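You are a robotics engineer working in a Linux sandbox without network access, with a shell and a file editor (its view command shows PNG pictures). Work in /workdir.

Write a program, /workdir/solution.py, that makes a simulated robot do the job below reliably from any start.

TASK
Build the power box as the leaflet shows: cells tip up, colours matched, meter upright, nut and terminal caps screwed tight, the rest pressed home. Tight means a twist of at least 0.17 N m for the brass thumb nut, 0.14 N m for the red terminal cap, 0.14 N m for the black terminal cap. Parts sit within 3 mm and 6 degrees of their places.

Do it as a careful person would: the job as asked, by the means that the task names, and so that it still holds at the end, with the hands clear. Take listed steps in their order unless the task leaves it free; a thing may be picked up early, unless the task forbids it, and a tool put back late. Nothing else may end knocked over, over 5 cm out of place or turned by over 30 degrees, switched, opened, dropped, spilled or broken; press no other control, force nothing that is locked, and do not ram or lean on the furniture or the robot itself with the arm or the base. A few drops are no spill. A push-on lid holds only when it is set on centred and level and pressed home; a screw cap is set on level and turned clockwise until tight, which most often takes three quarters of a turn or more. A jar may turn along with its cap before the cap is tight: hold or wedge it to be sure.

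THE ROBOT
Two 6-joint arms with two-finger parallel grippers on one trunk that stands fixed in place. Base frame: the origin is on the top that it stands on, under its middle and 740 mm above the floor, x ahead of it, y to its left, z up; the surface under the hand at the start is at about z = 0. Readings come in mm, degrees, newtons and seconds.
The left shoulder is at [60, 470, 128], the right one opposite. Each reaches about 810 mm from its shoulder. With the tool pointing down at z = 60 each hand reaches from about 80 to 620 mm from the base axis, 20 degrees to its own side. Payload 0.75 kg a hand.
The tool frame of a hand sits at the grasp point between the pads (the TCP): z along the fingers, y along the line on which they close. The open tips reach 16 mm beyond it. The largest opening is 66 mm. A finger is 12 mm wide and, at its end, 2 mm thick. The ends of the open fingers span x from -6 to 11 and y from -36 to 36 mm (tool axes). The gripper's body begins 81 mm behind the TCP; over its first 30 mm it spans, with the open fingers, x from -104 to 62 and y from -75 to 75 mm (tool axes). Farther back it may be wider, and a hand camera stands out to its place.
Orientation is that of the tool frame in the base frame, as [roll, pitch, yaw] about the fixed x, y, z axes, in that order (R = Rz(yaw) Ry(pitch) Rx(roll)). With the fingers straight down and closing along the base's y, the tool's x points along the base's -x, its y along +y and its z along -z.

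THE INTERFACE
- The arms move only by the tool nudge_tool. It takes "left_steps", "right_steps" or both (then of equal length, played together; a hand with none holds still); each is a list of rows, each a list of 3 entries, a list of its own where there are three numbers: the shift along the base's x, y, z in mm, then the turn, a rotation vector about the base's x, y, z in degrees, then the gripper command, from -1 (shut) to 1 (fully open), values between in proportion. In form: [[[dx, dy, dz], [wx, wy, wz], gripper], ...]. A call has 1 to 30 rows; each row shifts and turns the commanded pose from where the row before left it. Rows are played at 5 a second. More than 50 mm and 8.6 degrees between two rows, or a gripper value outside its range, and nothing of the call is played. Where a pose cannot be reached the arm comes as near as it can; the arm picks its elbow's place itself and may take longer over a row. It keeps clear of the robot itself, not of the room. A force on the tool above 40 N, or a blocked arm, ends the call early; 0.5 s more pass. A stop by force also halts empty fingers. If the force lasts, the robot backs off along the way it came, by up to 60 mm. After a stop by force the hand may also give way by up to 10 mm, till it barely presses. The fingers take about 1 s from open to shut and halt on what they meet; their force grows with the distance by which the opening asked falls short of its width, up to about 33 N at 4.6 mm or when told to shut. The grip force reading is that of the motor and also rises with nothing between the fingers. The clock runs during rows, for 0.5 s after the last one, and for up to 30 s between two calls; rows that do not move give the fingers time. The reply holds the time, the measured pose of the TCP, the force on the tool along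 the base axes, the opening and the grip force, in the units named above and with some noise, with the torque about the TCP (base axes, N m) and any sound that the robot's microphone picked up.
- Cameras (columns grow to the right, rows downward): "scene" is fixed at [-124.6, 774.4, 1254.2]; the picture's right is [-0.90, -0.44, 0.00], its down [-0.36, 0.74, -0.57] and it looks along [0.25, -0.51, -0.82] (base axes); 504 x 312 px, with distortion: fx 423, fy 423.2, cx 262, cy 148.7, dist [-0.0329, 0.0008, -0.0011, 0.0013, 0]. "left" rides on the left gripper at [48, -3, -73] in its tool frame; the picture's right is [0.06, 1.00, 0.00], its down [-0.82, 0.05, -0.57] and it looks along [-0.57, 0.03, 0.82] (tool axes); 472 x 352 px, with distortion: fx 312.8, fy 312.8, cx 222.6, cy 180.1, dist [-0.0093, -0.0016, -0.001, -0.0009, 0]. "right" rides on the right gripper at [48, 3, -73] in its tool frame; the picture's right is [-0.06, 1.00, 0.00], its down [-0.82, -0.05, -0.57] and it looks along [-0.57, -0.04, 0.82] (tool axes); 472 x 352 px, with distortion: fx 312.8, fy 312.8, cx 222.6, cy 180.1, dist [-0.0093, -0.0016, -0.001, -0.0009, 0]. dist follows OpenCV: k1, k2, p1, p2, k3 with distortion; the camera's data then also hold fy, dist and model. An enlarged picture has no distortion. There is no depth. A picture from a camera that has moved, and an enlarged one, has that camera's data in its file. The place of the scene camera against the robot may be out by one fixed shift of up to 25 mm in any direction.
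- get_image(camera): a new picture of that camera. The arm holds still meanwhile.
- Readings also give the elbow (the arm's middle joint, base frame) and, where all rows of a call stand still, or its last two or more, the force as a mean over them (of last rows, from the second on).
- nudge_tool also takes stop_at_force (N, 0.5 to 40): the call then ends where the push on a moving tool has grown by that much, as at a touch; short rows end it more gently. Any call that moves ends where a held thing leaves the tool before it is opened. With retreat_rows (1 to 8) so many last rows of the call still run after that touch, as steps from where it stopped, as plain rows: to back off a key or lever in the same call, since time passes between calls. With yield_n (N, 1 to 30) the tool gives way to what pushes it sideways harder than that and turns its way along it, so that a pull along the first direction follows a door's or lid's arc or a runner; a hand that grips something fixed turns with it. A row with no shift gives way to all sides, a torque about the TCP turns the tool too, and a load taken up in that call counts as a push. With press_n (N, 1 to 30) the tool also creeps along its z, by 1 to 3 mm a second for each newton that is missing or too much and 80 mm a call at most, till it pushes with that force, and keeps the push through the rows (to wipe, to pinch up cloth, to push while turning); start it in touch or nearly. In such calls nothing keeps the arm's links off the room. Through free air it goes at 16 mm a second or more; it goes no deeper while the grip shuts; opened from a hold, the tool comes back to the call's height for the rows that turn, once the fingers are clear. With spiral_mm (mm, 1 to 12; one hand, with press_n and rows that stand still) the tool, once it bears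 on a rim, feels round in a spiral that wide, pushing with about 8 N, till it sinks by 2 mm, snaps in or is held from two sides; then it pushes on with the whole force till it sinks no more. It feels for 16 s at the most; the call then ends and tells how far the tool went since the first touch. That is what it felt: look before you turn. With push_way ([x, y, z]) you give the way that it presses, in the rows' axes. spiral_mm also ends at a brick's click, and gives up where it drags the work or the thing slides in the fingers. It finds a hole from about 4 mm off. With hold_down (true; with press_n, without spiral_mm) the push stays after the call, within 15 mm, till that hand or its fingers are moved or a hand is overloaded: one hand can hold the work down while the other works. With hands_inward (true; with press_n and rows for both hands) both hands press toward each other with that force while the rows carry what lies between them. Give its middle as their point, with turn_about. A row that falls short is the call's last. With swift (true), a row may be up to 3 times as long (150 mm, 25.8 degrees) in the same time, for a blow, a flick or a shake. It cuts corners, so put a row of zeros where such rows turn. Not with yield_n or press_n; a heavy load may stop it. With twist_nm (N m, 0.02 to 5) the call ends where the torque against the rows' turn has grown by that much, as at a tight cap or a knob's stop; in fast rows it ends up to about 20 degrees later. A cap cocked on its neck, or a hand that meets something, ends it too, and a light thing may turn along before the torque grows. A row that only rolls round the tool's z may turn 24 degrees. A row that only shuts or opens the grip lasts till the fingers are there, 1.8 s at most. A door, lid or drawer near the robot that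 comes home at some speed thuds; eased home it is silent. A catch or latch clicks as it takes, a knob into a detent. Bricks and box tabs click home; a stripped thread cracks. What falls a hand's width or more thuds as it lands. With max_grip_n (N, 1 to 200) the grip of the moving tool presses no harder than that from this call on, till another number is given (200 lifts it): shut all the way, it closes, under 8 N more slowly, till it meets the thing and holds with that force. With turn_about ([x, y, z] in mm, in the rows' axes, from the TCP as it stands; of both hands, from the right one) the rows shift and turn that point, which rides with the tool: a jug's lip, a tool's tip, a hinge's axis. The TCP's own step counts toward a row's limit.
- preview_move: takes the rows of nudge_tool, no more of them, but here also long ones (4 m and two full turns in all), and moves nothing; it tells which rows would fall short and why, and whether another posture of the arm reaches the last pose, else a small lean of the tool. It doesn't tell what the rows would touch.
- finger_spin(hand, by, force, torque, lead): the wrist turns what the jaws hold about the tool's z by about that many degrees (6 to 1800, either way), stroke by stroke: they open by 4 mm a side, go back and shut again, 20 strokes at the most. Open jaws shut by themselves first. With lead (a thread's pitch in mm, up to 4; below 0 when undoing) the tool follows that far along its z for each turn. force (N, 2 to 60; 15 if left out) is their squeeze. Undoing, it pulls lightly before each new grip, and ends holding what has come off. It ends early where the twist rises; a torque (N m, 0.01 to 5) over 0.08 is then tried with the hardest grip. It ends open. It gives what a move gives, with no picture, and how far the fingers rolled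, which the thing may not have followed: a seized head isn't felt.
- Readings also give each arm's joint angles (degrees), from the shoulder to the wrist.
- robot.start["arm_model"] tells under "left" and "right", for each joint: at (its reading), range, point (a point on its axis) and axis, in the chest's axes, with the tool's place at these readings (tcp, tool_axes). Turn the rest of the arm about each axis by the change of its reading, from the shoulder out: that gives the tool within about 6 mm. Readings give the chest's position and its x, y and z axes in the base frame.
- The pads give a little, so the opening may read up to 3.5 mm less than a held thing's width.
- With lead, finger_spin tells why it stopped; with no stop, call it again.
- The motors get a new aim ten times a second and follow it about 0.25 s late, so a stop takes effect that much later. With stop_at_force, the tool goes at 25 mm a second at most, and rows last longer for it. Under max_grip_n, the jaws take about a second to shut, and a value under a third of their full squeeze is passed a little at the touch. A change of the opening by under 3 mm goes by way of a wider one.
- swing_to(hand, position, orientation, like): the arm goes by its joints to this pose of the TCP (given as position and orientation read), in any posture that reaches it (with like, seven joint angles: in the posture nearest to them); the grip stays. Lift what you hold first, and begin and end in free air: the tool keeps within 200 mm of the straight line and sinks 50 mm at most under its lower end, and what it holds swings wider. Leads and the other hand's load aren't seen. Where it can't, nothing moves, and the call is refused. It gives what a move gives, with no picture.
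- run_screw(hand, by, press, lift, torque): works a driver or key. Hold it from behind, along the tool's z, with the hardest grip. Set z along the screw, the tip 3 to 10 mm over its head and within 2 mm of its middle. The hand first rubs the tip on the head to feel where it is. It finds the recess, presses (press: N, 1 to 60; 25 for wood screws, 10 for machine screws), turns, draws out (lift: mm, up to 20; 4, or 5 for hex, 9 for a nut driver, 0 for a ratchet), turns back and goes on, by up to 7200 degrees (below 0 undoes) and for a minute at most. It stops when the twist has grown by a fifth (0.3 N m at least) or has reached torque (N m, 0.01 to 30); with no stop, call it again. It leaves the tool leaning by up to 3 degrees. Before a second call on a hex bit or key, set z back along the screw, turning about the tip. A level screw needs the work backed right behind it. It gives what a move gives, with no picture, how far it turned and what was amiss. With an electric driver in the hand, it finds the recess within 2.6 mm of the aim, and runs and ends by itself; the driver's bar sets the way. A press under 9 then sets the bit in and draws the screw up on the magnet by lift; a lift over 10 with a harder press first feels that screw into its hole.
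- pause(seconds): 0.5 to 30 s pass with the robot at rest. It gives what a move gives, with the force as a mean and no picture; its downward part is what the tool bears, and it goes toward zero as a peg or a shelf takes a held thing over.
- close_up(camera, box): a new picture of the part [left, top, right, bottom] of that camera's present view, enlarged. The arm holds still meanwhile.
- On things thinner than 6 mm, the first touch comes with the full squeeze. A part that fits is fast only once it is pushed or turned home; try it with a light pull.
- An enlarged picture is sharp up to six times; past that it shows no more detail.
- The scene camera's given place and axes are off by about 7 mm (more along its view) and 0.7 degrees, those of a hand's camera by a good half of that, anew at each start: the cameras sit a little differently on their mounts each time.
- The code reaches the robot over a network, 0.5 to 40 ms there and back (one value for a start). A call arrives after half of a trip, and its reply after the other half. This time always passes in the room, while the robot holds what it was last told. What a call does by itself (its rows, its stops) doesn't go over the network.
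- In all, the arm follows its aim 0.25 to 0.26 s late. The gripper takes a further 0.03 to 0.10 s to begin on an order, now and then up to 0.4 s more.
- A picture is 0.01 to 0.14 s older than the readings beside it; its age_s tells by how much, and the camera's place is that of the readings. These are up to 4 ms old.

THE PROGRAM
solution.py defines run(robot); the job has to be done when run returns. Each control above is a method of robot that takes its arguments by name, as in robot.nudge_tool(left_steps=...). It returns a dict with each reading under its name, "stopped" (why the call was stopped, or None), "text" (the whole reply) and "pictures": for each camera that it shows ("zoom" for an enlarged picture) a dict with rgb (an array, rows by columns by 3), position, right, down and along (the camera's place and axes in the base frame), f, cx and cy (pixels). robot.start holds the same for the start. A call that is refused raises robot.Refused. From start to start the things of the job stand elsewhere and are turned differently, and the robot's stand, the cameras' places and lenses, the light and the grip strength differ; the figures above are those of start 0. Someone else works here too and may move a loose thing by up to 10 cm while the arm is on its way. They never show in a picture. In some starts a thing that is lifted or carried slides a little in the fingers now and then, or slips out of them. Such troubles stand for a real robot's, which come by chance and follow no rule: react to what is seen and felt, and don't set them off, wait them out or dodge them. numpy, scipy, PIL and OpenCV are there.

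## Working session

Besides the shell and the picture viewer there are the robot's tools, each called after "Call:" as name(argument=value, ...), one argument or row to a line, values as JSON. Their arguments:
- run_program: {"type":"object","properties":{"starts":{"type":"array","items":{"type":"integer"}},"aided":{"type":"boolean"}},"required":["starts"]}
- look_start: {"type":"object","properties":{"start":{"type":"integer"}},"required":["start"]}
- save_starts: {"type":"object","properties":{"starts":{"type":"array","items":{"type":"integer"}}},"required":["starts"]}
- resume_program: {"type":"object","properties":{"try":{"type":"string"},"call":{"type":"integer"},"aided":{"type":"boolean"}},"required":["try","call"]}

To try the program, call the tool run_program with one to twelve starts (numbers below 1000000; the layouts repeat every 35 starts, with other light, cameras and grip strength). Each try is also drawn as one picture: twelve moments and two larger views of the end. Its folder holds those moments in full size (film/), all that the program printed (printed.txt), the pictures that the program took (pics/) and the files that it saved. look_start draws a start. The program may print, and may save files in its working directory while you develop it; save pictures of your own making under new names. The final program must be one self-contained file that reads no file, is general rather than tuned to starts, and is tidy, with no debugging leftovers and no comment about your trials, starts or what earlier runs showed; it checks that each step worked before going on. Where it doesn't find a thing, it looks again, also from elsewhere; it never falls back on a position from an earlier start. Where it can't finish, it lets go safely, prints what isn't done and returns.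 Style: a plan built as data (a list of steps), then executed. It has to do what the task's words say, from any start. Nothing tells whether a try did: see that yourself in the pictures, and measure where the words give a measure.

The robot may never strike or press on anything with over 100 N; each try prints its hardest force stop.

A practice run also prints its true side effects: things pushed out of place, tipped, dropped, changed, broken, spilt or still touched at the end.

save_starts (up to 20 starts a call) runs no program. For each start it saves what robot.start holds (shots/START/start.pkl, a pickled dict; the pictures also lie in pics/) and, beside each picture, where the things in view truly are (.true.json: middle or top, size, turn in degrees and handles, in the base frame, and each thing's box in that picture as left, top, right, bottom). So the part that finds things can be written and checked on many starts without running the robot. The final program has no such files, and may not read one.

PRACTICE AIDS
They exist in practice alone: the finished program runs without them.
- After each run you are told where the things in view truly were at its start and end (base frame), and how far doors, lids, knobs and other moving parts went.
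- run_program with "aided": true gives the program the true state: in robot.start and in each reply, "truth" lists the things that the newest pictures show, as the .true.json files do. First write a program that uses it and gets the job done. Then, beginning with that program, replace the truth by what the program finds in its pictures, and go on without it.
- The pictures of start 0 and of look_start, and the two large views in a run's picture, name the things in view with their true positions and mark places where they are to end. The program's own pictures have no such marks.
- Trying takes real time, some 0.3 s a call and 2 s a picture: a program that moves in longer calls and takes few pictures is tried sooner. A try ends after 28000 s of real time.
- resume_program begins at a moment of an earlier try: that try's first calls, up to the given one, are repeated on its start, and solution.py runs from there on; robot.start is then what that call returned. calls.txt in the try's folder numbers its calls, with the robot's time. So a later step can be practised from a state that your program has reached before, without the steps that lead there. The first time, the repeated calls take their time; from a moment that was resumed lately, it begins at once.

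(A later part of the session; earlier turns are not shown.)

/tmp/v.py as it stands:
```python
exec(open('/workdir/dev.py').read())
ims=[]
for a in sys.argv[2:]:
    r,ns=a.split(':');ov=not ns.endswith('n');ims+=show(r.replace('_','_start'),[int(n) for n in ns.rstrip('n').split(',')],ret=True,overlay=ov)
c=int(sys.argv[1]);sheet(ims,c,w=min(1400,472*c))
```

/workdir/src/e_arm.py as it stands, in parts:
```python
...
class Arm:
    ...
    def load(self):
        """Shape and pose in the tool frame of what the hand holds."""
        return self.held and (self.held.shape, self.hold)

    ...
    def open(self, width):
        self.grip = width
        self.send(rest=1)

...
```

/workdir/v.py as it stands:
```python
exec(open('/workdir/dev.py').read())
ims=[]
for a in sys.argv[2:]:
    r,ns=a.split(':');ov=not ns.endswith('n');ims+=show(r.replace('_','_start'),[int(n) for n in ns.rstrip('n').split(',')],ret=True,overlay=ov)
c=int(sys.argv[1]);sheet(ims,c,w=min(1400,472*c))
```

Call:
run_program(
  starts=[307,310,311,312,314,282,288,293,294,303,309,283],
  aided=true,
)

```text
start 307: the program ran to its end; ended at 1128 s after 988 calls; force stops 0; side effects: none; picture: runs/046_start307/film.png
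truly, at the start (base frame, mm): power box base middle [225.0, -20.0, 53.0], turned 78.0 degrees; battery cell middle [161.0, 215.0, 33.0], turned -137.0 degrees; battery cell middle [379.0, 16.0, 33.0], turned -47.0 degrees; battery cell middle [458.0, 71.0, 33.0], turned -123.0 degrees; battery cell middle [153.0, 273.0, 33.0], turned 46.0 degrees; battery cell middle [310.0, 231.0, 38.0], turned 166.0 degrees; battery cell middle [349.0, -27.0, 33.0], turned 50.0 degrees; contact plate middle [251.0, -225.0, 14.0], turned -89.0 degrees; brass thumb nut middle [289.0, -376.0, 8.0], turned -176.0 degrees; red fuse middle [175.0, 255.0, 5.0], turned -69.0 degrees; blue fuse middle [261.0, 386.0, 17.0], turned 12.0 degrees; yellow fuse middle [223.0, 214.0, 17.0], turned 179.0 degrees; relay middle [433.0, -74.0, 18.0], turned 10.0 degrees; relay middle [482.0, 21.0, 18.0], turned -163.0 degrees; finned charger middle [544.0, 331.0, 8.0], turned 118.0 degrees; power box hood middle [435.0, -260.0, 68.0], turned -90.0 degrees
truly, at the end (base frame, mm): power box base middle [224.0, -23.0, 53.0], turned 78.0 degrees; battery cell middle [193.0, -42.0, 52.0], turned -68.0 degrees; battery cell middle [182.0, -93.0, 52.0], turned -142.0 degrees; battery cell middle [187.0, -67.0, 52.0], turned 78.0 degrees; battery cell middle [235.0, -104.0, 52.0], turned 44.0 degrees; contact plate middle [213.0, -73.0, 89.0], turned -101.0 degrees; relay middle [201.0, -7.0, 41.0], turned -12.0 degrees; relay middle [208.0, 26.0, 40.0], turned 168.0 degrees; finned charger middle [241.0, 55.0, 49.0], turned 78.0 degrees; power box hood middle [224.0, -23.0, 80.0], turned 78.0 degrees; volt meter middle [212.0, 55.0, 115.0], turned 78.0 degrees; charging outlet middle [267.0,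 44.0, 115.0], turned 78.0 degrees; switch knob middle [232.0, 12.0, 125.0], turned -54.0 degrees; red terminal cap middle [239.0, -98.0, 129.0], turned -38.0 degrees; black terminal cap middle [180.0, -85.0, 129.0], turned -18.0 degrees; charcoal cartridge middle [355.0, 475.0, 22.0], turned -90.0 degrees

start 310: the program ran to its end; ended at 1373 s after 1136 calls; force stops 0; side effects: none; picture: runs/046_start310/film.png
truly, at the start (base frame, mm): power box base middle [354.0, -129.0, 53.0], turned -164.0 degrees; battery cell middle [489.0, 155.0, 33.0], turned 162.0 degrees; battery cell middle [353.0, 53.0, 38.0], turned -28.0 degrees; battery cell middle [125.0, 139.0, 33.0], turned -122.0 degrees; battery cell middle [212.0, 287.0, 33.0], turned 42.0 degrees; battery cell middle [166.0, 249.0, 33.0], turned 177.0 degrees; battery cell middle [350.0, 289.0, 33.0], turned 77.0 degrees; contact plate middle [264.0, -281.0, 14.0], turned -84.0 degrees; brass thumb nut middle [135.0, -258.0, 8.0], turned 7.0 degrees; red fuse middle [385.0, 112.0, 22.0], turned -107.0 degrees; blue fuse middle [302.0, 283.0, 17.0], turned -107.0 degrees; yellow fuse middle [109.0, 180.0, 17.0], turned -90.0 degrees; relay middle [465.0, 93.0, 18.0], turned 65.0 degrees; relay middle [366.0, 3.0, 18.0], turned 69.0 degrees; finned charger middle [145.0, -72.0, 8.0], turned -121.0 degrees; power box hood middle [460.0, -516.0, 68.0], turned -154.0 degrees
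truly, at the end (base frame, mm): power box base middle [353.0, -130.0, 53.0], turned -164.0 degrees; battery cell middle [409.0, -142.0, 52.0], turned -176.0 degrees; battery cell middle [420.0, -83.0, 52.0], turned -93.0 degrees; battery cell middle [370.0, -97.0, 52.0], turned 22.0 degrees; red fuse middle [340.0, -106.0, 38.0], turned -165.0 degrees; blue fuse middle [320.0, -111.0, 38.0], turned -164.0 degrees; relay middle [318.0, -167.0, 40.0], turned 16.0 degrees; relay middle [350.0, -158.0, 40.0], turned 16.0 degrees; finned charger middle [276.0, -152.0, 49.0], turned 17.0 degrees; power box hood middle [353.0, -130.0, 80.0], turned -164.0 degrees; volt meter middle [290.0, -177.0, 115.0], turned -164.0 degrees; charging outlet middle [274.0, -123.0, 115.0], turned 16.0 degrees; switch knob middle [319.0, -140.0, 125.0], turned -33.0 degrees; red terminal cap middle [412.0, -81.0, 129.0], turned 62.0 degrees; black terminal cap middle [429.0, -139.0, 129.0], turned -76.0 degrees; charcoal cartridge middle [355.0, 375.0, 22.0], turned -90.0 degrees

start 311: the program ran to its end; ended at 1167 s after 1000 calls; force stops 0; side effects: none; picture: runs/046_start311/film.png
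truly, at the start (base frame, mm): power box base middle [327.0, 77.0, 53.0], turned -93.0 degrees; battery cell middle [433.0, 389.0, 33.0], turned -140.0 degrees; battery cell middle [96.0, 227.0, 33.0], turned 64.0 degrees; battery cell middle [228.0, -44.0, 33.0], turned -85.0 degrees; battery cell middle [432.0, 216.0, 9.0], turned -93.0 degrees; battery cell middle [267.0, 359.0, 38.0], turned -26.0 degrees; battery cell middle [429.0, 170.0, 33.0], turned -64.0 degrees; contact plate middle [129.0, -123.0, 14.0], turned -127.0 degrees; brass thumb nut middle [90.0, 44.0, 8.0], turned -161.0 degrees; red fuse middle [144.0, 305.0, 17.0], turned -87.0 degrees; blue fuse middle [74.0, 169.0, 17.0], turned 7.0 degrees; yellow fuse middle [160.0, 170.0, 17.0], turned -60.0 degrees; relay middle [229.0, 157.0, 18.0], turned -160.0 degrees; relay middle [121.0, 105.0, 18.0], turned 112.0 degrees; finned charger middle [460.0, 328.0, 8.0], turned -82.0 degrees; power box hood middle [391.0, -214.0, 68.0], turned -91.0 degrees
truly, at the end (base frame, mm): power box base middle [326.0, 78.0, 53.0], turned -92.0 degrees; battery cell middle [301.0, 130.0, 52.0], turned -18.0 degrees; battery cell middle [300.0, 103.0, 52.0], turned 147.0 degrees; battery cell middle [354.0, 102.0, 52.0], turned 55.0 degrees; battery cell middle [356.0, 154.0, 52.0], turned 17.0 degrees; red fuse middle [299.0, 73.0, 38.0], turned -93.0 degrees; blue fuse middle [297.0, 52.0, 38.0], turned 87.0 degrees; finned charger middle [323.0, -2.0, 49.0], turned -93.0 degrees; power box hood middle [326.0, 78.0, 80.0], turned -92.0 degrees; volt meter middle [351.0, 3.0, 115.0], turned -93.0 degrees; charging outlet middle [295.0, 5.0, 115.0], turned -92.0 degrees; switch knob middle [324.0,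 42.0, 125.0], turned -114.0 degrees; red terminal cap middle [299.0, 149.0, 129.0], turned 61.0 degrees; black terminal cap middle [359.0, 147.0, 129.0], turned 37.0 degrees; funnel lid middle [400.0, 475.0, 14.0], turned -90.0 degrees; charcoal cartridge middle [305.0, 525.0, 22.0], turned -90.0 degrees

start 312: the program ran to its end; ended at 1308 s after 1155 calls; force stops 0; side effects: none; picture: runs/046_start312/film.png
truly, at the start (base frame, mm): power box base middle [345.0, 40.0, 53.0], turned -90.0 degrees; battery cell middle [192.0, 62.0, 33.0], turned 11.0 degrees; battery cell middle [130.0, 183.0, 33.0], turned -148.0 degrees; battery cell middle [210.0, 312.0, 33.0], turned -159.0 degrees; battery cell middle [434.0, 284.0, 38.0], turned -10.0 degrees; battery cell middle [370.0, 244.0, 38.0], turned 64.0 degrees; battery cell middle [309.0, 447.0, 33.0], turned -131.0 degrees; contact plate middle [238.0, -164.0, 14.0], turned -121.0 degrees; brass thumb nut middle [282.0, -247.0, 8.0], turned -8.0 degrees; red fuse middle [528.0, 419.0, 17.0], turned -10.0 degrees; blue fuse middle [249.0, 54.0, 17.0], turned 159.0 degrees; yellow fuse middle [87.0, 349.0, 17.0], turned 173.0 degrees; relay middle [496.0, 354.0, 18.0], turned 128.0 degrees; relay middle [218.0, 143.0, 18.0], turned -64.0 degrees; finned charger middle [463.0, 157.0, 8.0], turned -141.0 degrees; power box hood middle [401.0, -235.0, 68.0], turned -85.0 degrees
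truly, at the end (base frame, mm): power box base middle [345.0, 40.0, 53.0], turned -90.0 degrees; battery cell middle [317.0, 118.0, 52.0], turned 138.0 degrees; battery cell middle [372.0, 66.0, 52.0], turned -98.0 degrees; battery cell middle [318.0, 65.0, 52.0], turned 65.0 degrees; battery cell middle [318.0, 92.0, 52.0], turned 43.0 degrees; red fuse middle [318.0, 34.0, 38.0], turned -90.0 degrees; blue fuse middle [318.0, 13.0, 38.0], turned 90.0 degrees; yellow fuse middle [318.0, -8.0, 38.0], turned 90.0 degrees; relay middle [371.0, -3.0, 41.0], turned 1.0 degrees; finned charger middle [344.0, -40.0, 49.0], turned -90.0 degrees; power box hood middle [345.0, 40.0, 80.0], turned -89.0 degrees; volt meter middle [373.0, -33.0, 115.0], turned -90.0 degrees; charging outlet middle [317.0, -34.0, 115.0], turned 90.0 degrees; switch knob middle [345.0, 4.0, 125.0], turned 172.0 degrees; red terminal cap middle [314.0, 110.0, 129.0], turned 140.0 degrees; black terminal cap middle [374.0, 111.0, 129.0], turned -110.0 degrees

start 314: the program ran to its end; ended at 1210 s after 1033 calls; force stops 0; side effects: none; picture: runs/046_start314/film.png
truly, at the start (base frame, mm): power box base middle [295.0, 40.0, 53.0], turned -90.0 degrees; battery cell middle [143.0, 373.0, 33.0], turned -163.0 degrees; battery cell middle [399.0, 140.0, 33.0], turned 91.0 degrees; battery cell middle [483.0, 420.0, 33.0], turned -41.0 degrees; battery cell middle [282.0, 173.0, 33.0], turned -173.0 degrees; battery cell middle [393.0, 102.0, 33.0], turned -116.0 degrees; contact plate middle [114.0, -124.0, 14.0], turned -67.0 degrees; brass thumb nut middle [191.0, -190.0, 8.0], turned 99.0 degrees; red fuse middle [213.0, 203.0, 22.0], turned -174.0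 degrees; blue fuse middle [101.0, 194.0, 17.0], turned 89.0 degrees; yellow fuse middle [321.0, 428.0, 17.0], turned -23.0 degrees; relay middle [383.0, 299.0, 23.0], turned 31.0 degrees; relay middle [174.0, 137.0, 18.0], turned 72.0 degrees; finned charger middle [433.0, 292.0, 8.0], turned 171.0 degrees; power box hood middle [496.0, -335.0, 68.0], turned -61.0 degrees; volt meter middle [129.0, -12.0, 13.0], turned 12.0 degrees
truly, at the end (base frame, mm): power box base middle [294.0, 41.0, 53.0], turned -90.0 degrees; battery cell middle [267.0, 118.0, 52.0], turned 130.0 degrees; battery cell middle [267.0, 65.0, 52.0], turned 84.0 degrees; battery cell middle [321.0, 92.0, 52.0], turned -31.0 degrees; battery cell middle [321.0, 118.0, 52.0], turned -175.0 degrees; battery cell middle [321.0, 66.0, 52.0], turned -153.0 degrees; battery cell middle [267.0, 92.0, 52.0], turned 123.0 degrees; contact plate middle [294.0, 92.0, 89.0], turned -90.0 degrees; red fuse middle [268.0, 34.0, 38.0], turned 91.0 degrees; blue fuse middle [267.0, 13.0, 38.0], turned 90.0 degrees; yellow fuse middle [267.0, -8.0, 38.0], turned -90.0 degrees; relay middle [321.0, -3.0, 40.0], turned 0.0 degrees; finned charger middle [295.0, -39.0, 50.0], turned -91.0 degrees; power box hood middle [294.0, 41.0, 80.0], turned -90.0 degrees; volt meter middle [323.0, -33.0, 115.0], turned -91.0 degrees; charging outlet middle [267.0, -33.0, 115.0], turned 90.0 degrees

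start 282: the program ran to its end; ended at 1237 s after 1071 calls; force stops 0; side effects: none; picture: runs/046_start282/film.png
truly, at the start (base frame, mm): power box base middle [342.0, -2.0, 53.0], turned -90.0 degrees; battery cell middle [234.0, 148.0, 33.0], turned 113.0 degrees; battery cell middle [450.0, 57.0, 33.0], turned -102.0 degrees; battery cell middle [230.0, -91.0, 33.0], turned 64.0 degrees; battery cell middle [232.0, 277.0, 33.0], turned -75.0 degrees; battery cell middle [246.0, 46.0, 33.0], turned 166.0 degrees; battery cell middle [247.0, 97.0, 33.0], turned 65.0 degrees; contact plate middle [260.0, -195.0, 14.0], turned -90.0 degrees; brass thumb nut middle [116.0, -40.0, 8.0], turned 170.0 degrees; red fuse middle [375.0, 129.0, 5.0], turned 95.0 degrees; blue fuse middle [484.0, 13.0, 17.0], turned -4.0 degrees; yellow fuse middle [249.0, -24.0, 17.0], turned -13.0 degrees; relay middle [182.0, -93.0, 18.0], turned -40.0 degrees; relay middle [145.0, 94.0, 18.0], turned -165.0 degrees; finned charger middle [407.0, 223.0, 33.0], turned -120.0 degrees; power box hood middle [370.0, -237.0, 68.0], turned -85.0 degrees
truly, at the end (base frame, mm): power box base middle [341.0, -2.0, 53.0], turned -90.0 degrees; battery cell middle [368.0, 75.0, 52.0], turned 114.0 degrees; battery cell middle [314.0, 49.0, 52.0], turned -89.0 degrees; battery cell middle [314.0, 75.0, 52.0], turned 126.0 degrees; battery cell middle [368.0, 23.0, 52.0], turned -10.0 degrees; contact plate middle [341.0, 48.0, 89.0], turned -89.0 degrees; red fuse middle [314.0, -9.0, 38.0], turned -90.0 degrees; blue fuse middle [315.0, -30.0, 38.0], turned -89.0 degrees; yellow fuse middle [315.0, -51.0, 38.0], turned 90.0 degrees; power box hood middle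 [341.0, -2.0, 80.0], turned -90.0 degrees; volt meter middle [369.0, -76.0, 115.0], turned -91.0 degrees; charging outlet middle [313.0, -76.0, 115.0], turned -90.0 degrees; switch knob middle [341.0, -38.0, 125.0], turned -79.0 degrees; red terminal cap middle [311.0, 68.0, 129.0], turned 139.0 degrees; black terminal cap middle [371.0, 68.0, 129.0], turned 50.0 degrees; charcoal cartridge middle [355.0, 475.0, 22.0], turned -90.0 degrees

start 288: the program ran to its end; ended at 1223 s after 1031 calls; force stops 0; side effects: none; picture: runs/046_start288/film.png
truly, at the start (base frame, mm): power box base middle [345.0, 42.0, 53.0], turned -90.0 degrees; battery cell middle [288.0, 461.0, 33.0], turned 145.0 degrees; battery cell middle [212.0, 207.0, 9.0], turned 91.0 degrees; battery cell middle [341.0, 356.0, 38.0], turned 180.0 degrees; battery cell middle [357.0, 455.0, 33.0], turned 132.0 degrees; battery cell middle [244.0, 43.0, 33.0], turned -76.0 degrees; battery cell middle [539.0, 312.0, 33.0], turned -125.0 degrees; contact plate middle [240.0, -176.0, 14.0], turned -97.0 degrees; brass thumb nut middle [145.0, 45.0, 8.0], turned -94.0 degrees; red fuse middle [202.0, 285.0, 17.0], turned -60.0 degrees; blue fuse middle [395.0, 409.0, 17.0], turned -108.0 degrees; yellow fuse middle [520.0, 440.0, 17.0], turned -84.0 degrees; relay middle [451.0, 58.0, 18.0], turned -71.0 degrees; relay middle [136.0, 184.0, 18.0], turned -30.0 degrees; finned charger middle [477.0, 362.0, 11.0], turned -180.0 degrees; power box hood middle [410.0, -187.0, 68.0], turned -91.0 degrees
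truly, at the end (base frame, mm): power box base middle [344.0, 42.0, 53.0], turned -89.0 degrees; battery cell middle [371.0, 94.0, 52.0], turned 147.0 degrees; battery cell middle [317.0, 67.0, 52.0], turned -130.0 degrees; battery cell middle [317.0, 119.0, 52.0], turned 86.0 degrees; battery cell middle [371.0, 120.0, 52.0], turned 82.0 degrees; battery cell middle [317.0, 94.0, 52.0], turned -12.0 degrees; battery cell middle [371.0, 68.0, 52.0], turned -136.0 degrees; contact plate middle [344.0, 94.0, 89.0], turned -89.0 degrees; red fuse middle [318.0, 36.0, 38.0], turned -89.0 degrees; blue fuse middle [317.0, 15.0, 38.0], turned 90.0 degrees; yellow fuse middle [317.0, -6.0, 39.0], turned -89.0 degrees; relay middle [371.0, -1.0, 40.0], turned -89.0 degrees; finned charger middle [345.0, -38.0, 49.0], turned -89.0 degrees; power box hood middle [344.0, 42.0, 80.0], turned -90.0 degrees; volt meter middle [372.0, -32.0, 115.0], turned -91.0 degrees; charging outlet middle [316.0, -32.0, 115.0], turned 90.0 degrees

start 293: the program ran to its end; ended at 1301 s after 1064 calls; force stops 0; side effects: none; picture: runs/046_start293/film.png
truly, at the start (base frame, mm): power box base middle [404.0, -24.0, 53.0], turned -104.0 degrees; battery cell middle [352.0, 306.0, 38.0], turned -57.0 degrees; battery cell middle [44.0, 193.0, 33.0], turned -126.0 degrees; battery cell middle [245.0, 136.0, 33.0], turned 143.0 degrees; battery cell middle [107.0, 94.0, 33.0], turned 111.0 degrees; battery cell middle [299.0, 400.0, 33.0], turned -110.0 degrees; battery cell middle [250.0, 15.0, 33.0], turned 100.0 degrees; contact plate middle [258.0, -163.0, 14.0], turned -94.0 degrees; brass thumb nut middle [249.0, -283.0, 8.0], turned -98.0 degrees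; red fuse middle [344.0, 197.0, 10.0], turned 21.0 degrees; blue fuse middle [489.0, 334.0, 17.0], turned 125.0 degrees; yellow fuse middle [325.0, 289.0, 24.0], turned -110.0 degrees; relay middle [145.0, 20.0, 18.0], turned -123.0 degrees; relay middle [126.0, -67.0, 18.0], turned 74.0 degrees; finned charger middle [227.0, 391.0, 8.0], turned -8.0 degrees; power box hood middle [410.0, -272.0, 68.0], turned -86.0 degrees
truly, at the end (base frame, mm): power box base middle [382.0, 0.0, 53.0], turned -105.0 degrees; red fuse middle [354.0, 1.0, 38.0], turned -105.0 degrees; blue fuse middle [348.0, -19.0, 38.0], turned 75.0 degrees; yellow fuse middle [343.0, -40.0, 39.0], turned 75.0 degrees; finned charger middle [361.0, -78.0, 49.0], turned -105.0 degrees; power box hood middle [382.0, 0.0, 80.0], turned -105.0 degrees; volt meter middle [389.0, -79.0, 115.0], turned -106.0 degrees; charging outlet middle [335.0, -64.0, 115.0], turned -105.0 degrees; switch knob middle [372.0, -35.0, 125.0], turned -84.0 degrees; red terminal cap middle [371.0, 75.0, 129.0], turned 104.0 degrees; black terminal cap middle [429.0, 59.0, 129.0], turned 3.0 degrees; charcoal cartridge middle [355.0, 475.0, 22.0], turned -90.0 degrees; funnel lid middle [450.0, 425.0, 14.0], turned -90.0 degrees; gravel cartridge middle [260.0, 475.0, 22.0], turned -90.0 degrees; thumb nut middle [455.0, 505.0, 8.0], turned -90.0 degrees; sand cartridge middle [355.0, 565.0, 22.0], turned -90.0 degrees

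start 294: the program ran to its end; ended at 1250 s after 1060 calls; force stops 0; side effects: none; picture: runs/046_start294/film.png
truly, at the start (base frame, mm): power box base middle [347.0, -127.0, 53.0], turned -178.0 degrees; battery cell middle [288.0, -1.0, 33.0], turned -111.0 degrees; battery cell middle [506.0, 237.0, 33.0], turned 38.0 degrees; battery cell middle [419.0, 45.0, 33.0], turned -166.0 degrees; battery cell middle [301.0, 196.0, 38.0], turned -95.0 degrees; battery cell middle [145.0, 188.0, 33.0], turned 53.0 degrees; battery cell middle [127.0, 258.0, 33.0], turned -82.0 degrees; contact plate middle [216.0, -249.0, 14.0], turned -89.0 degrees; brass thumb nut middle [93.0, -123.0, 8.0], turned 116.0 degrees; red fuse middle [211.0, 102.0, 22.0], turned 171.0 degrees; blue fuse middle [150.0, 363.0, 17.0], turned -106.0 degrees; yellow fuse middle [80.0, 17.0, 17.0], turned -107.0 degrees; relay middle [163.0, 29.0, 18.0], turned 8.0 degrees; relay middle [314.0, 346.0, 18.0], turned -156.0 degrees; finned charger middle [70.0, 189.0, 8.0], turned -39.0 degrees; power box hood middle [385.0, -310.0, 68.0], turned -90.0 degrees
truly, at the end (base frame, mm): power box base middle [347.0, -127.0, 53.0], turned -178.0 degrees; battery cell middle [399.0, -153.0, 52.0], turned -12.0 degrees; battery cell middle [397.0, -99.0, 52.0], turned -133.0 degrees; battery cell middle [423.0, -98.0, 52.0], turned -62.0 degrees; battery cell middle [371.0, -100.0, 52.0], turned -28.0 degrees; red fuse middle [340.0, -100.0, 39.0], turned 2.0 degrees; blue fuse middle [319.0, -101.0, 38.0], turned 1.0 degrees; yellow fuse middle [298.0, -102.0, 38.0], turned 2.0 degrees; relay middle [337.0, -154.0, 40.0], turned -88.0 degrees; relay middle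 [304.0, -155.0, 40.0], turned 92.0 degrees; finned charger middle [267.0, -129.0, 49.0], turned 2.0 degrees; power box hood middle [347.0, -127.0, 80.0], turned -178.0 degrees; volt meter middle [274.0, -158.0, 115.0], turned -178.0 degrees; charging outlet middle [272.0, -102.0, 115.0], turned 2.0 degrees; switch knob middle [311.0, -129.0, 125.0], turned 22.0 degrees; red terminal cap middle [416.0, -95.0, 129.0], turned 79.0 degrees

start 303: the program ran to its end; ended at 1224 s after 1022 calls; force stops 0; side effects: none; picture: runs/046_start303/film.png
truly, at the start (base frame, mm): power box base middle [327.0, -23.0, 53.0], turned -173.0 degrees; battery cell middle [426.0, 207.0, 38.0], turned -50.0 degrees; battery cell middle [382.0, 406.0, 33.0], turned 20.0 degrees; battery cell middle [187.0, 288.0, 33.0], turned 19.0 degrees; battery cell middle [353.0, 196.0, 38.0], turned 162.0 degrees; battery cell middle [320.0, 381.0, 33.0], turned 65.0 degrees; contact plate middle [248.0, -233.0, 14.0], turned -104.0 degrees; brass thumb nut middle [410.0, -195.0, 8.0], turned 147.0 degrees; red fuse middle [97.0, 212.0, 17.0], turned 69.0 degrees; blue fuse middle [415.0, 120.0, 17.0], turned -105.0 degrees; yellow fuse middle [168.0, 193.0, 17.0], turned 18.0 degrees; relay middle [479.0, -53.0, 18.0], turned 90.0 degrees; relay middle [289.0, 87.0, 18.0], turned -150.0 degrees; finned charger middle [104.0, 282.0, 8.0], turned -16.0 degrees; power box hood middle [535.0, -333.0, 68.0], turned -102.0 degrees; volt meter middle [217.0, -423.0, 13.0], turned 156.0 degrees
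truly, at the end (base frame, mm): power box base middle [269.0, -32.0, 53.0], turned -175.0 degrees; battery cell middle [297.0, -57.0, 52.0], turned -70.0 degrees; battery cell middle [292.0, -3.0, 52.0], turned -89.0 degrees; battery cell middle [344.0, 2.0, 52.0], turned 177.0 degrees; battery cell middle [318.0, 0.0, 52.0], turned -2.0 degrees; red fuse middle [261.0, -5.0, 38.0], turned 5.0 degrees; blue fuse middle [240.0, -7.0, 38.0], turned 5.0 degrees; yellow fuse middle [219.0, -9.0, 38.0], turned 5.0 degrees; relay middle [228.0, -62.0, 40.0], turned 95.0 degrees; finned charger middle [190.0, -39.0, 49.0], turned -175.0 degrees; power box hood middle [269.0, -32.0, 80.0], turned -175.0 degrees; volt meter middle [198.0, -66.0, 115.0], turned -176.0 degrees; charging outlet middle [193.0, -10.0, 115.0], turned 4.0 degrees; switch knob middle [234.0, -35.0, 125.0], turned -134.0 degrees; red terminal cap middle [337.0, 4.0, 129.0], turned 124.0 degrees; black terminal cap middle [342.0, -56.0, 129.0], turned -89.0 degrees

start 309: the program ran to its end; ended at 1249 s after 1088 calls; force stops 0; side effects: none; picture: runs/046_start309/film.png
truly, at the start (base frame, mm): power box base middle [217.0, -83.0, 53.0], turned -23.0 degrees; battery cell middle [243.0, 306.0, 33.0], turned 146.0 degrees; battery cell middle [201.0, 49.0, 33.0], turned 146.0 degrees; battery cell middle [468.0, 90.0, 33.0], turned -25.0 degrees; battery cell middle [387.0, 228.0, 38.0], turned -146.0 degrees; battery cell middle [305.0, 303.0, 33.0], turned 141.0 degrees; battery cell middle [398.0, -37.0, 33.0], turned 47.0 degrees; contact plate middle [261.0, -241.0, 14.0], turned -78.0 degrees; brass thumb nut middle [295.0, -406.0, 8.0], turned 73.0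 degrees; red fuse middle [112.0, 49.0, 17.0], turned 60.0 degrees; blue fuse middle [485.0, 202.0, 17.0], turned -58.0 degrees; yellow fuse middle [226.0, 266.0, 6.0], turned 131.0 degrees; relay middle [444.0, -84.0, 18.0], turned -115.0 degrees; relay middle [509.0, 288.0, 18.0], turned -74.0 degrees; finned charger middle [417.0, 75.0, 31.0], turned 6.0 degrees; power box hood middle [444.0, -384.0, 68.0], turned 13.0 degrees
truly, at the end (base frame, mm): power box base middle [217.0, -83.0, 53.0], turned -23.0 degrees; battery cell middle [184.0, -99.0, 52.0], turned -154.0 degrees; battery cell middle [159.0, -88.0, 52.0], turned 54.0 degrees; battery cell middle [135.0, -79.0, 52.0], turned 120.0 degrees; red fuse middle [212.0, -111.0, 38.0], turned -21.0 degrees; blue fuse middle [231.0, -119.0, 38.0], turned 158.0 degrees; yellow fuse middle [251.0, -126.0, 38.0], turned -22.0 degrees; relay middle [237.0, -63.0, 40.0], turned -112.0 degrees; finned charger middle [291.0, -114.0, 49.0], turned -22.0 degrees; power box hood middle [217.0, -83.0, 80.0], turned -23.0 degrees; volt meter middle [296.0, -86.0, 115.0], turned -22.0 degrees; charging outlet middle [274.0, -138.0, 115.0], turned -23.0 degrees; switch knob middle [250.0, -97.0, 125.0], turned -93.0 degrees; red terminal cap middle [141.0, -84.0, 129.0], turned 145.0 degrees; black terminal cap middle [164.0, -29.0, 129.0], turned -49.0 degrees; charcoal cartridge middle [355.0, 425.0, 22.0], turned -90.0 degrees

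start 283: the program ran to its end; ended at 1218 s after 1013 calls; force stops 0; side effects: none; picture: runs/046_start283/film.png
truly, at the start (base frame, mm): power box base middle [347.0, 4.0, 53.0], turned 87.0 degrees; battery cell middle [48.0, 105.0, 33.0], turned 110.0 degrees; battery cell middle [246.0, 30.0, 33.0], turned -178.0 degrees; battery cell middle [193.0, 133.0, 33.0], turned 162.0 degrees; battery cell middle [70.0, 173.0, 33.0], turned -2.0 degrees; contact plate middle [186.0, -151.0, 14.0], turned -104.0 degrees; red fuse middle [289.0, 397.0, 17.0], turned -66.0 degrees; yellow fuse middle [398.0, 238.0, 17.0], turned -6.0 degrees; relay middle [322.0, 232.0, 24.0], turned -33.0 degrees; relay middle [473.0, 346.0, 18.0], turned 62.0 degrees; finned charger middle [130.0, 91.0, 8.0], turned -3.0 degrees; power box hood middle [490.0, -237.0, 68.0], turned 173.0 degrees; switch knob middle [322.0, -267.0, 9.0], turned 77.0 degrees; leaflet middle [564.0, 70.0, 133.0], turned -90.0 degrees; parts holder middle [246.0, 272.0, 10.0], turned -89.0 degrees
truly, at the end (base frame, mm): power box base middle [346.0, 4.0, 53.0], turned 87.0 degrees; contact plate middle [343.0, -47.0, 89.0], turned -92.0 degrees; yellow fuse middle [375.0, 51.0, 39.0], turned -93.0 degrees; relay middle [323.0, 49.0, 41.0], turned -93.0 degrees; finned charger middle [350.0, 84.0, 49.0], turned -93.0 degrees; power box hood middle [346.0, 4.0, 80.0], turned 88.0 degrees; volt meter middle [321.0, 79.0, 115.0], turned 88.0 degrees; charging outlet middle [377.0, 77.0, 115.0], turned 87.0 degrees; switch knob middle [348.0, 40.0, 125.0], turned -48.0 degrees; red terminal cap middle [373.0, -67.0, 129.0], turned 178.0 degrees; black terminal cap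 middle [313.0, -65.0, 129.0], turned 47.0 degrees; charcoal cartridge middle [305.0, 525.0, 22.0], turned -90.0 degrees; gravel cartridge middle [210.0, 525.0, 22.0], turned -90.0 degrees; sand cartridge middle [305.0, 615.0, 22.0], turned -90.0 degrees; parts holder middle [246.0, 272.0, 10.0], turned -89.0 degrees; steel cup middle [210.0, 615.0, 26.0], turned -90.0 degrees
```

```bash
cd /workdir; ./st 046; ./ends 046; grep -E "ROLL" runs/046_*/log.txt | cut -c9-200
```

```text
046_start282: ?| cel@135 t| cel@167 t| cel@195 t| cel@221 t| cel@259 t| cel@293 t| pla@328 Pt| nut@375 twwwwwww| redf@464 Pt| bluf@517 t| yelf@552 t| rel@586 t| rel@617 t| cha@648 Ptpp| hoo@726 tp| kno@765 [767:knob is not where it was s]?t| out@806 t| met@836 t| redc@861 tw(pop)wwwwp| blac@953 t(pop)wwwwwpp end@1071
046_start283: ?| cel@153 t| cel@195 t| cel@228 t| cel@256 t| cel@286 t| cel@323 t| pla@360 t| nut@387 twwwwwww| redf@476 t| bluf@517 t| yelf@556 t| rel@585 t| rel@615 t| cha@649 Pt| hoo@703 tp| kno@751 t| out@783 t(pop)p| met@821 t| redc@846 twwwww| blac@914 t(pop)wwwwwp end@1013
046_start288: ?| cel@124 t| cel@150 t| cel@191 t| cel@221 t| cel@256 t| cel@288 t| pla@326 t| nut@355 twwwwwww| redf@442 t| bluf@473 t| yelf@515 t| rel@543 t| rel@574 t| cha@610 Pt| hoo@657 Ptp| kno@713 t(pop)p| out@758 [760:outlet is not where it was]?t| met@798 t| redc@825 tt(pop)wwwwwp| blac@924 tw(pop)wwwwpp end@1031
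046_start293: ?| cel@157 t| cel@195 t| cel@226 tt| cel@279 t| cel@308 t| cel@334 t| pla@374 t| nut@406 twwwwwww| redf@497 Pt| bluf@553 t| yelf@583 Pt| rel@645 t| rel@672 t| cha@695 Pt| hoo@754 tp| kno@795 t| out@824 tp| met@856 t| redc@879 t(pop)wwwwwp| blac@965 tw(pop)w(pop)ww(pop)wpp end@1064
046_start294: ?| cel@120 Pt| cel@165 t| cel@196 t| cel@225 t| cel@256 Ptp| cel@324 t| pla@358 t| nut@385 twwwwwww| redf@481 t| bluf@518 t| yelf@546 t| rel@576 t| rel@611 Pt| cha@659 Ptp| hoo@736 tp| kno@777 t| out@808 t| met@832 t| redc@857 t(pop)wwwwwp| blac@950 t(pop)wwwwwpp end@1060
046_start303: ?| cel@124 t| cel@160 t| cel@193 t| cel@218 t| cel@259 t| cel@292 t| pla@329 t| nut@360 twwwwwww| redf@451 t| bluf@483 t| yelf@521 t| rel@551 t| rel@578 t| cha@613 Pt| hoo@669 tp| kno@724 t| out@751 t| met@782 [784:meter is not where it was ]?tp| redc@831 t(pop)(pop)wwwwwp| blac@922 t(pop)wwwwwpp end@1022
046_start307: ?| cel@165 t| cel@205 t| cel@232 t| cel@261 t| cel@293 t| cel@321 t| pla@354 t| nut@379 twwwwwww| redf@474 Pt| bluf@515 t| yelf@542 t| rel@570 t| rel@599 t| cha@630 Pt| hoo@682 tp| kno@719 t| out@746 tp| met@781 t| redc@811 twww(pop)wwp| blac@888 twww(pop)wwpp end@988
046_start309: ?| cel@188 t| cel@217 t| cel@249 t| cel@282 t| cel@316 t| cel@344 t| pla@380 ttttt| nut@458 twwwwwww| redf@538 t| bluf@572 t| yelf@598 Pt| rel@652 t| rel@676 t| cha@708 [714:charger is not where it wa]?Pt| hoo@802 tp| kno@839 t| out@863 t| met@885 t| redc@910 tw(pop)wwwwp| blac@987 tw(pop)wwwwpp end@1088
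046_start310: ?| cel@185 Pt| cel@235 t| cel@277 Pt| cel@330 t| cel@368 t| cel@413 t| pla@445 t| nut@477 tttwwwwwww| redf@587 t| bluf@629 t| yelf@658 t| rel@694 t| rel@724 t| cha@767 Pt| hoo@824 tp| kno@862 t| out@886 t| met@919 t| redc@953 t(pop)wwwwwp| blac@1036 t(pop)wwwwwpp end@1136
046_start311: ?| cel@134 t| cel@169 t| cel@198 t| cel@231 [245:cell slipped out of the fi]?t| cel@293 t| cel@333 t| pla@368 t| nut@403 twwwwwww| redf@492 t| bluf@520 t| yelf@551 t| rel@580 t| rel@608 t| cha@636 Pttt| hoo@697 tp| kno@741 t| out@766 tp| met@802 t| redc@828 twwwww| blac@896 twwwwwp end@1000
046_start312: ?| cel@179 t| cel@217 ttp| cel@271 t| cel@305 t| cel@338 t| cel@379 t| pla@414 t| nut@441 twwwwwww| redf@525 t| bluf@557 t| yelf@594 t| rel@622 t| rel@652 t| cha@680 PPtppC[776:charger does not sit in it]t| hoo@804 Ptp| kno@861 t| out@887 t| met@911 t(pop)p| redc@943 t(pop)wwwwwp| blac@1036 tt(pop)wwwwwpp end@1155
046_start314: ?| cel@123 t| cel@158 t| cel@200 t| cel@233 t| cel@274 t| cel@312 t| pla@346 t| nut@374 twwwwwww| redf@481 t| bluf@521 t| yelf@548 t| rel@572 t| rel@603 t| cha@637 Pt| hoo@698 tp| kno@738 t| out@765 t| met@792 t| redc@824 t(pop)wwwwwp| blac@919 ttt(pop)wwwwwpp end@1033
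282:10 283:11 288:10 293:10 294:10 303:10 307:10 309:10 310:10 311:11 312:10 314:10 
_start311/log.txt: 492  563.2 ROLL [('cell', [0.9, 0.1, -1.0], 180)]
_start311/log.txt: 580  639.9 ROLL [('cell', [0.9, 0.1, -1.0], 180)]
_start311/log.txt: 697  761.8 ROLL [('cell', [0.9, 0.1, -1.0], 180)]
_start311/log.txt: 741  810.0 ROLL [('cell', [0.9, 0.1, -1.0], 180)]
_start311/log.txt: 986 1145.9 ROLL [('cell', [0.9, 0.1, -1.0], 180)]
_start314/log.txt: 698  819.4 ROLL [('charger', [1.0, 1.0, 2.0], 1)]
_start314/log.txt: 738  866.0 ROLL [('charger', [1.0, 1.0, 2.0], 1)]
```

```bash
cd /workdir && Q=1 X='travel|sink|twist|survey' W=200 ./rng 046_311 231 293; ./py v.py 4 046_311:$(Q=1 ./rng 046_311 244 293 | grep -o -E '(STUDY|locate|between|INSPECT)[a-z ]* view [0-9]+' | awk '{print $NF}' | paste -sd,)
```

```text
231 INSPECT cell view 138 0.71 69 [0.2 0.3 2.6 | 0.8 -0.9 0.0]
231 TRUTH cell [-0.47 -1.02 0. ] yaw 17.0 tilt 0 [20.0, 85.0] carrier [327.0, 77.0, 53.0] -93.0
231 ===== 3 cell
237 STUDY cell view 139 0.66 1.0 known 0.6 best cell 0.67 [-1.1 -1.64 -1.23 0.18 -0.88 9.49] [94.2 227.2 -1.1 | -0.2 -0.0 5.5]
237 route cell 35 [('left', '[94.4 224.2 69.7 | 180.0 -3.8 95.5]', '[300.0 151.9 90.2 | 180.0 -3.7 57.0]')]
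239 locate cell view 142 0.66 1.0 known 0.67 best cell 0.72 [-1.07 -0.97 0.54 -0.12 0.23 15.67] [93.0 226.2 -0.6 | -0.3 0.1 6.2]
243 between view 143 0.64 1.0 [ 0.3 0.26 1.61 -0.18 0.06 9.41]
244 gripped 17.0 of 18
245 > l{12} [176.22 168.01 136.91] F [ 4.3 -11.4 0.7] M [0.36, 0.01, -0.03] w 0.0 23.2 STOP stopped in row 8 (left hand): the held thing left the tool; the commanded pose is now the measured one stopp
245 TROUBLE the cell slipped out of the fingers 
265 STUDY cell view 155 0.57 0.87 known 0.52 best cell 0.53 [-0.12 0.42 -0.94 0.58 -0.24 0.67] [101.8 214.9 -0.8 | -0.0 0.2 -1.1]
265 route cell 35 [('left', '[104.4 212.6 70.0 | -179.8 -4.2 133.9]', '[300.0 151.9 90.2 | 180.0 -3.7 57.0]')]
267 locate cell view 158 0.58 1.0 known 0.63 best cell 0.64 [-0.7 -0.84 2.16 -0.09 -0.27 0.63] [101.3 214.0 1.3 | -0.1 -0.0 -0.5]
270 between view 159 0.59 1.0 [-0.47 -0.21 0.3 -0.39 -0.1 -1.77]
271 gripped 17.0 of 18
273 sight view 160 0.53 347 [ 0.33 0.3 0.54 0.12 -0. -0.09] [324.7 76.2 0.1 | -0.1 -0.2 -93.1]
275 sight view 161 0.58 314 [-0.35 -0.26 -0.29 -0.08 0.02 -0.04] [324.3 75.9 -0.1 | -0.1 -0.2 -93.1]
276 gauge view 162 0.7 [-0.67 0. 0.12 0.87 -0.33 -0.37]
279 gauge view 163 0.77 [-0. 0.04 0.08 0. 0.33 0.37]
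280 sight view 164 0.54 350 [ 0.04 0.04 -0.37 0.13 -0.04 0. ] [324.3 76.0 -0.6 | -0.1 -0.1 -93.1]
281 over [1.3 0.6 25.0 | 0.2 0.0 0.4] [0. 0.] 14.5
281 TRUTH cell [ 1.31 0. 24. ] yaw -10.0 tilt 1 [44.0, 110.0] carrier [327.0, 77.0, 53.0] -93.0
283 SUNK cell 0 4.83 [0.6 -0.3 12.7 | -0.7 1.1 0.4] drift [ 0.61 -0.33]
284 pushed 4.0 [-0.3 -0.8 3.0 | -0.5 0.5 0.3] -4.72
285 pushed 4.0 [-0.2 -1.0 0.5 | -0.3 0.1 0.2] 3.8
286 pushed 4.0 [-0.2 -1.0 0.5 | -0.2 -0.0 0.2] 4.31
288 gauge view 165 0.74 [ 0. 0. 0.04 -0.06 -0.83 0.37]
289 sight view 166 0.55 312 [-0.17 -0.28 -0.01 -0.1 -0.03 0.05] [324.2 75.7 -0.5 | -0.0 -0.2 -93.1]
289 entered [0.4 -0.8 0.6 | -0.4 -0.7 -0.1] []
289 TRUTH cell [ 0.36 -1.05 0. ] yaw -11.0 tilt 0 [20.0, 85.0] carrier [327.0, 77.0, 53.0] -93.0
289 let go [2. 3. 4. 3.25 2.35]
292 sight view 167 0.61 302 [0.13 0.25 0.48 0.13 0.12 0.03] [324.4 76.0 -0.2 | -0.2 -0.1 -93.0]
293 INSPECT cell view 168 0.69 69 [0.3 -0.1 2.3 | -0.3 -1.1 -0.0]
293 TRUTH cell [ 0.36 -1.05 0. ] yaw -11.0 tilt 0 [20.0, 85.0] carrier [327.0, 77.0, 53.0] -93.0
293 ===== 4 cell
```

```bash
cd /workdir && grep -E "TRUTH cell" runs/046_start311/log.txt | grep -E 'tilt 1[0-9][0-9]' | cut -c1-120; grep -l -E "TRUTH cell.*tilt 1[0-9][0-9]" runs/*/log.txt;  Q=1 W=200 ./rng 046_311 0 368 | grep -E "STUDY|route cell|locate|between|====="; ./py - <<'EOF'
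import json,glob,collections
seen=collections.defaultdict(set)
for f in glob.glob('/workdir/shots/*/pics/*.true.json')+glob.glob('/workdir/shots/*/*.true.json'):
    d=json.load(open(f));d=d if isinstance(d,list) else d.get('things',d)
    for t in d:
        if t.get('tilt',0)>120: seen[f.split('/')[3]].add((t['name'],tuple(t['centre']),t['tilt']))
print(dict(seen),len(glob.glob('/workdir/shots/*')))
EOF
```

```text
 356  371.4   TRUTH cell [ 0.4  -0.33 18.  ] yaw 145.0 tilt 177 [38.0, 104.0] carrier [327.0, 77.0, 53.0] -93.0
 364  377.0   TRUTH cell [-0.65  0.62  0.  ] yaw 146.0 tilt 178 [20.0, 86.0] carrier [327.0, 77.0, 53.0] -93.0
 368  380.0   TRUTH cell [ 0.4  -0.33  0.  ] yaw 146.0 tilt 180 [20.0, 85.0] carrier [327.0, 77.0, 53.0] -93.0
runs/046_start311/log.txt
134 ===== 0 cell
134 route cell 30 [('left', '[434.1 386.9 62.2 | 179.7 0.4 173.8]', '[357.0 125.2 82.0 | -180.0 0.0 176.9]')]
136 locate cell view 106 0.64 1.0 known 0.66 best cell 0.7 [ 0.21 1.43 0.06 -0.09 0.01 -1.82] [432.3 388.8 0.2 | 0.2 -0.4 -8.1]
140 between view 107 0.65 1.0 [ 0.17 -0.19 -1.47 -0.03 -0.13 1.9 ]
169 ===== 1 cell
169 route cell 32 [('left', '[226.2 -44.3 62.7 | -179.6 9.5 107.4]', '[301.3 128.5 81.4 | -179.9 8.9 176.8]')]
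171 locate cell view 117 0.7 1.0 known 0.7 best cell 0.76 [ -1.55 -0.68 0.46 -0.35 -0.45 -11.56] [224.3 -45.1 0.9 | -0.8 -0.4 -24.3]
175 between view 118 0.74 1.0 [-0.44 0.27 -0.01 -0.2 -0.14 -0.21]
198 ===== 2 cell
198 route cell 37 [('left', '[425.1 168.2 70.9 | 179.7 -4.3 42.1]', '[357.3 147.9 90.4 | -180.0 -3.9 116.8]')]
200 locate cell view 128 0.61 1.0 known 0.68 best cell 0.67 [-0.63 -1.7 0.24 -0.44 1.3 -6.03] [426.6 168.4 0.3 | -0.6 0.8 -9.0]
204 between view 129 0.52 0.99 [-0.55 -0.45 -0.78 -0.54 0.85 5.57]
231 ===== 3 cell
237 STUDY cell view 139 0.66 1.0 known 0.6 best cell 0.67 [-1.1 -1.64 -1.23 0.18 -0.88 9.49] [94.2 227.2 -1.1 | -0.2 -0.0 5.5]
237 route cell 35 [('left', '[94.4 224.2 69.7 | 180.0 -3.8 95.5]', '[300.0 151.9 90.2 | 180.0 -3.7 57.0]')]
239 locate cell view 142 0.66 1.0 known 0.67 best cell 0.72 [-1.07 -0.97 0.54 -0.12 0.23 15.67] [93.0 226.2 -0.6 | -0.3 0.1 6.2]
243 between view 143 0.64 1.0 [ 0.3 0.26 1.61 -0.18 0.06 9.41]
265 STUDY cell view 155 0.57 0.87 known 0.52 best cell 0.53 [-0.12 0.42 -0.94 0.58 -0.24 0.67] [101.8 214.9 -0.8 | -0.0 0.2 -1.1]
265 route cell 35 [('left', '[104.4 212.6 70.0 | -179.8 -4.2 133.9]', '[300.0 151.9 90.2 | 180.0 -3.7 57.0]')]
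267 locate cell view 158 0.58 1.0 known 0.63 best cell 0.64 [-0.7 -0.84 2.16 -0.09 -0.27 0.63] [101.3 214.0 1.3 | -0.1 -0.0 -0.5]
270 between view 159 0.59 1.0 [-0.47 -0.21 0.3 -0.39 -0.1 -1.77]
293 ===== 4 cell
299 STUDY cell view 169 0.73 0.91 known 0.55 best cell 0.7 [ 0.14 0.42 -1.86 -0.12 -0.09 -3.22] [267.7 358.4 3.7 | 0.2 -1.2 -9.3]
299 route cell 37 [('left', '[269.2 357.0 74.6 | 179.5 -2.9 155.7]', '[354.7 102.4 90.4 | 179.9 -4.2 -123.0]')]
301 locate cell view 172 0.64 0.83 known 0.7 best cell 0.7 [-0.19 0.92 0.55 0.98 0.13 15.32] [267.3 360.0 4.3 | 1.2 -1.0 6.0]
305 between view 173 0.61 0.86 [-0.73 0.46 1.69 0.39 -0.38 2.06]
333 ===== 5 cell
333 route cell 128 [('left', '[388.6 221.1 20.1 | -159.5 41.7 -168.5]', '[290.4 94.4 84.0 | 180.0 -44.9 42.0]')]
333 route cell 128 [('left', '[388.6 221.1 20.1 | -159.5 41.7 -168.5]', '[290.4 94.4 84.0 | 180.0 -44.9 42.0]')]
335 locate cell view 183 0.43 1.0 known 0.67 best cell 0.49 [ 9.68 -4.44 -1.23 0.04 0.59 -0.91] [461.9 209.9 5.7 | 4.2 88.0 -179.6]
343 between view 184 0.35 0.84 [-0.93 0.89 0.99 0.02 0.24 -0.03]
368 ===== 6 plate
{} 50
```

```bash
cd /workdir; ./py v.py 3 046_311:183,183n,184n; grep survey runs/046_start311/log.txt | cut -c1-700
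```

```text
 134  123.3 survey 10 ['tray 0.71 290,289', 'cell 0.70 225,-43', 'knob 0.82 276,-102', 'red cap 0.82 393,-75', 'cell 0.68 427,170', 'cell 0.67 419,216 lying', 'cell 0.60 95,228', 'charger 0.64 461,328 lying', 'yellow fuse 0.66 159,171', 'blue fuse 0.74 73,170', 'relay 0.70 119,106', 'wider nut 0.73 405,554', 'black cap 0.62 194,90', 'outlet 0.80 364,-371', 'hood 0.61 388,-215', 'plate 0.54 126,-122', 'nut 0.76 88,44', 'meter 0.72 123,-300', 'cell 0.66 431,387', 'cell 0.55 266,357', 'red fuse 0.74 143,304', 'wider nut 0.73 404,615', 'relay 0.81 226,156']
 259  250.5 survey 2 ['tray 0.71 290,289', 'knob 0.82 276,-102', 'red cap 0.82 393,-75', 'cell 0.67 419,216 lying', 'charger 0.64 461,328 lying', 'yellow fuse 0.66 159,171', 'blue fuse 0.74 73,170', 'relay 0.70 119,106', 'wider nut 0.73 405,554', 'outlet 0.80 364,-371', 'hood 0.61 388,-215', 'nut 0.76 88,44', 'meter 0.72 123,-300', 'cell 0.55 266,357', 'red fuse 0.74 143,304', 'wider nut 0.73 404,615', 'relay 0.81 226,156', 'cell 0.52 102,214', 'plate 0.87 125,-123', 'black cap 0.65 192,87']Traceback (most recent call last):
  File "/workdir/v.py", line 4, in <module>
    r,ns=a.split(':');ov=not ns.endswith('n');ims+=show(r.replace('_','_start'),[int(n) for n in ns.rstrip('n').split(',')],ret=True,overlay=ov)
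                                                                                 ~~~^^^
ValueError: invalid literal for int() with base 10: '183n'
```

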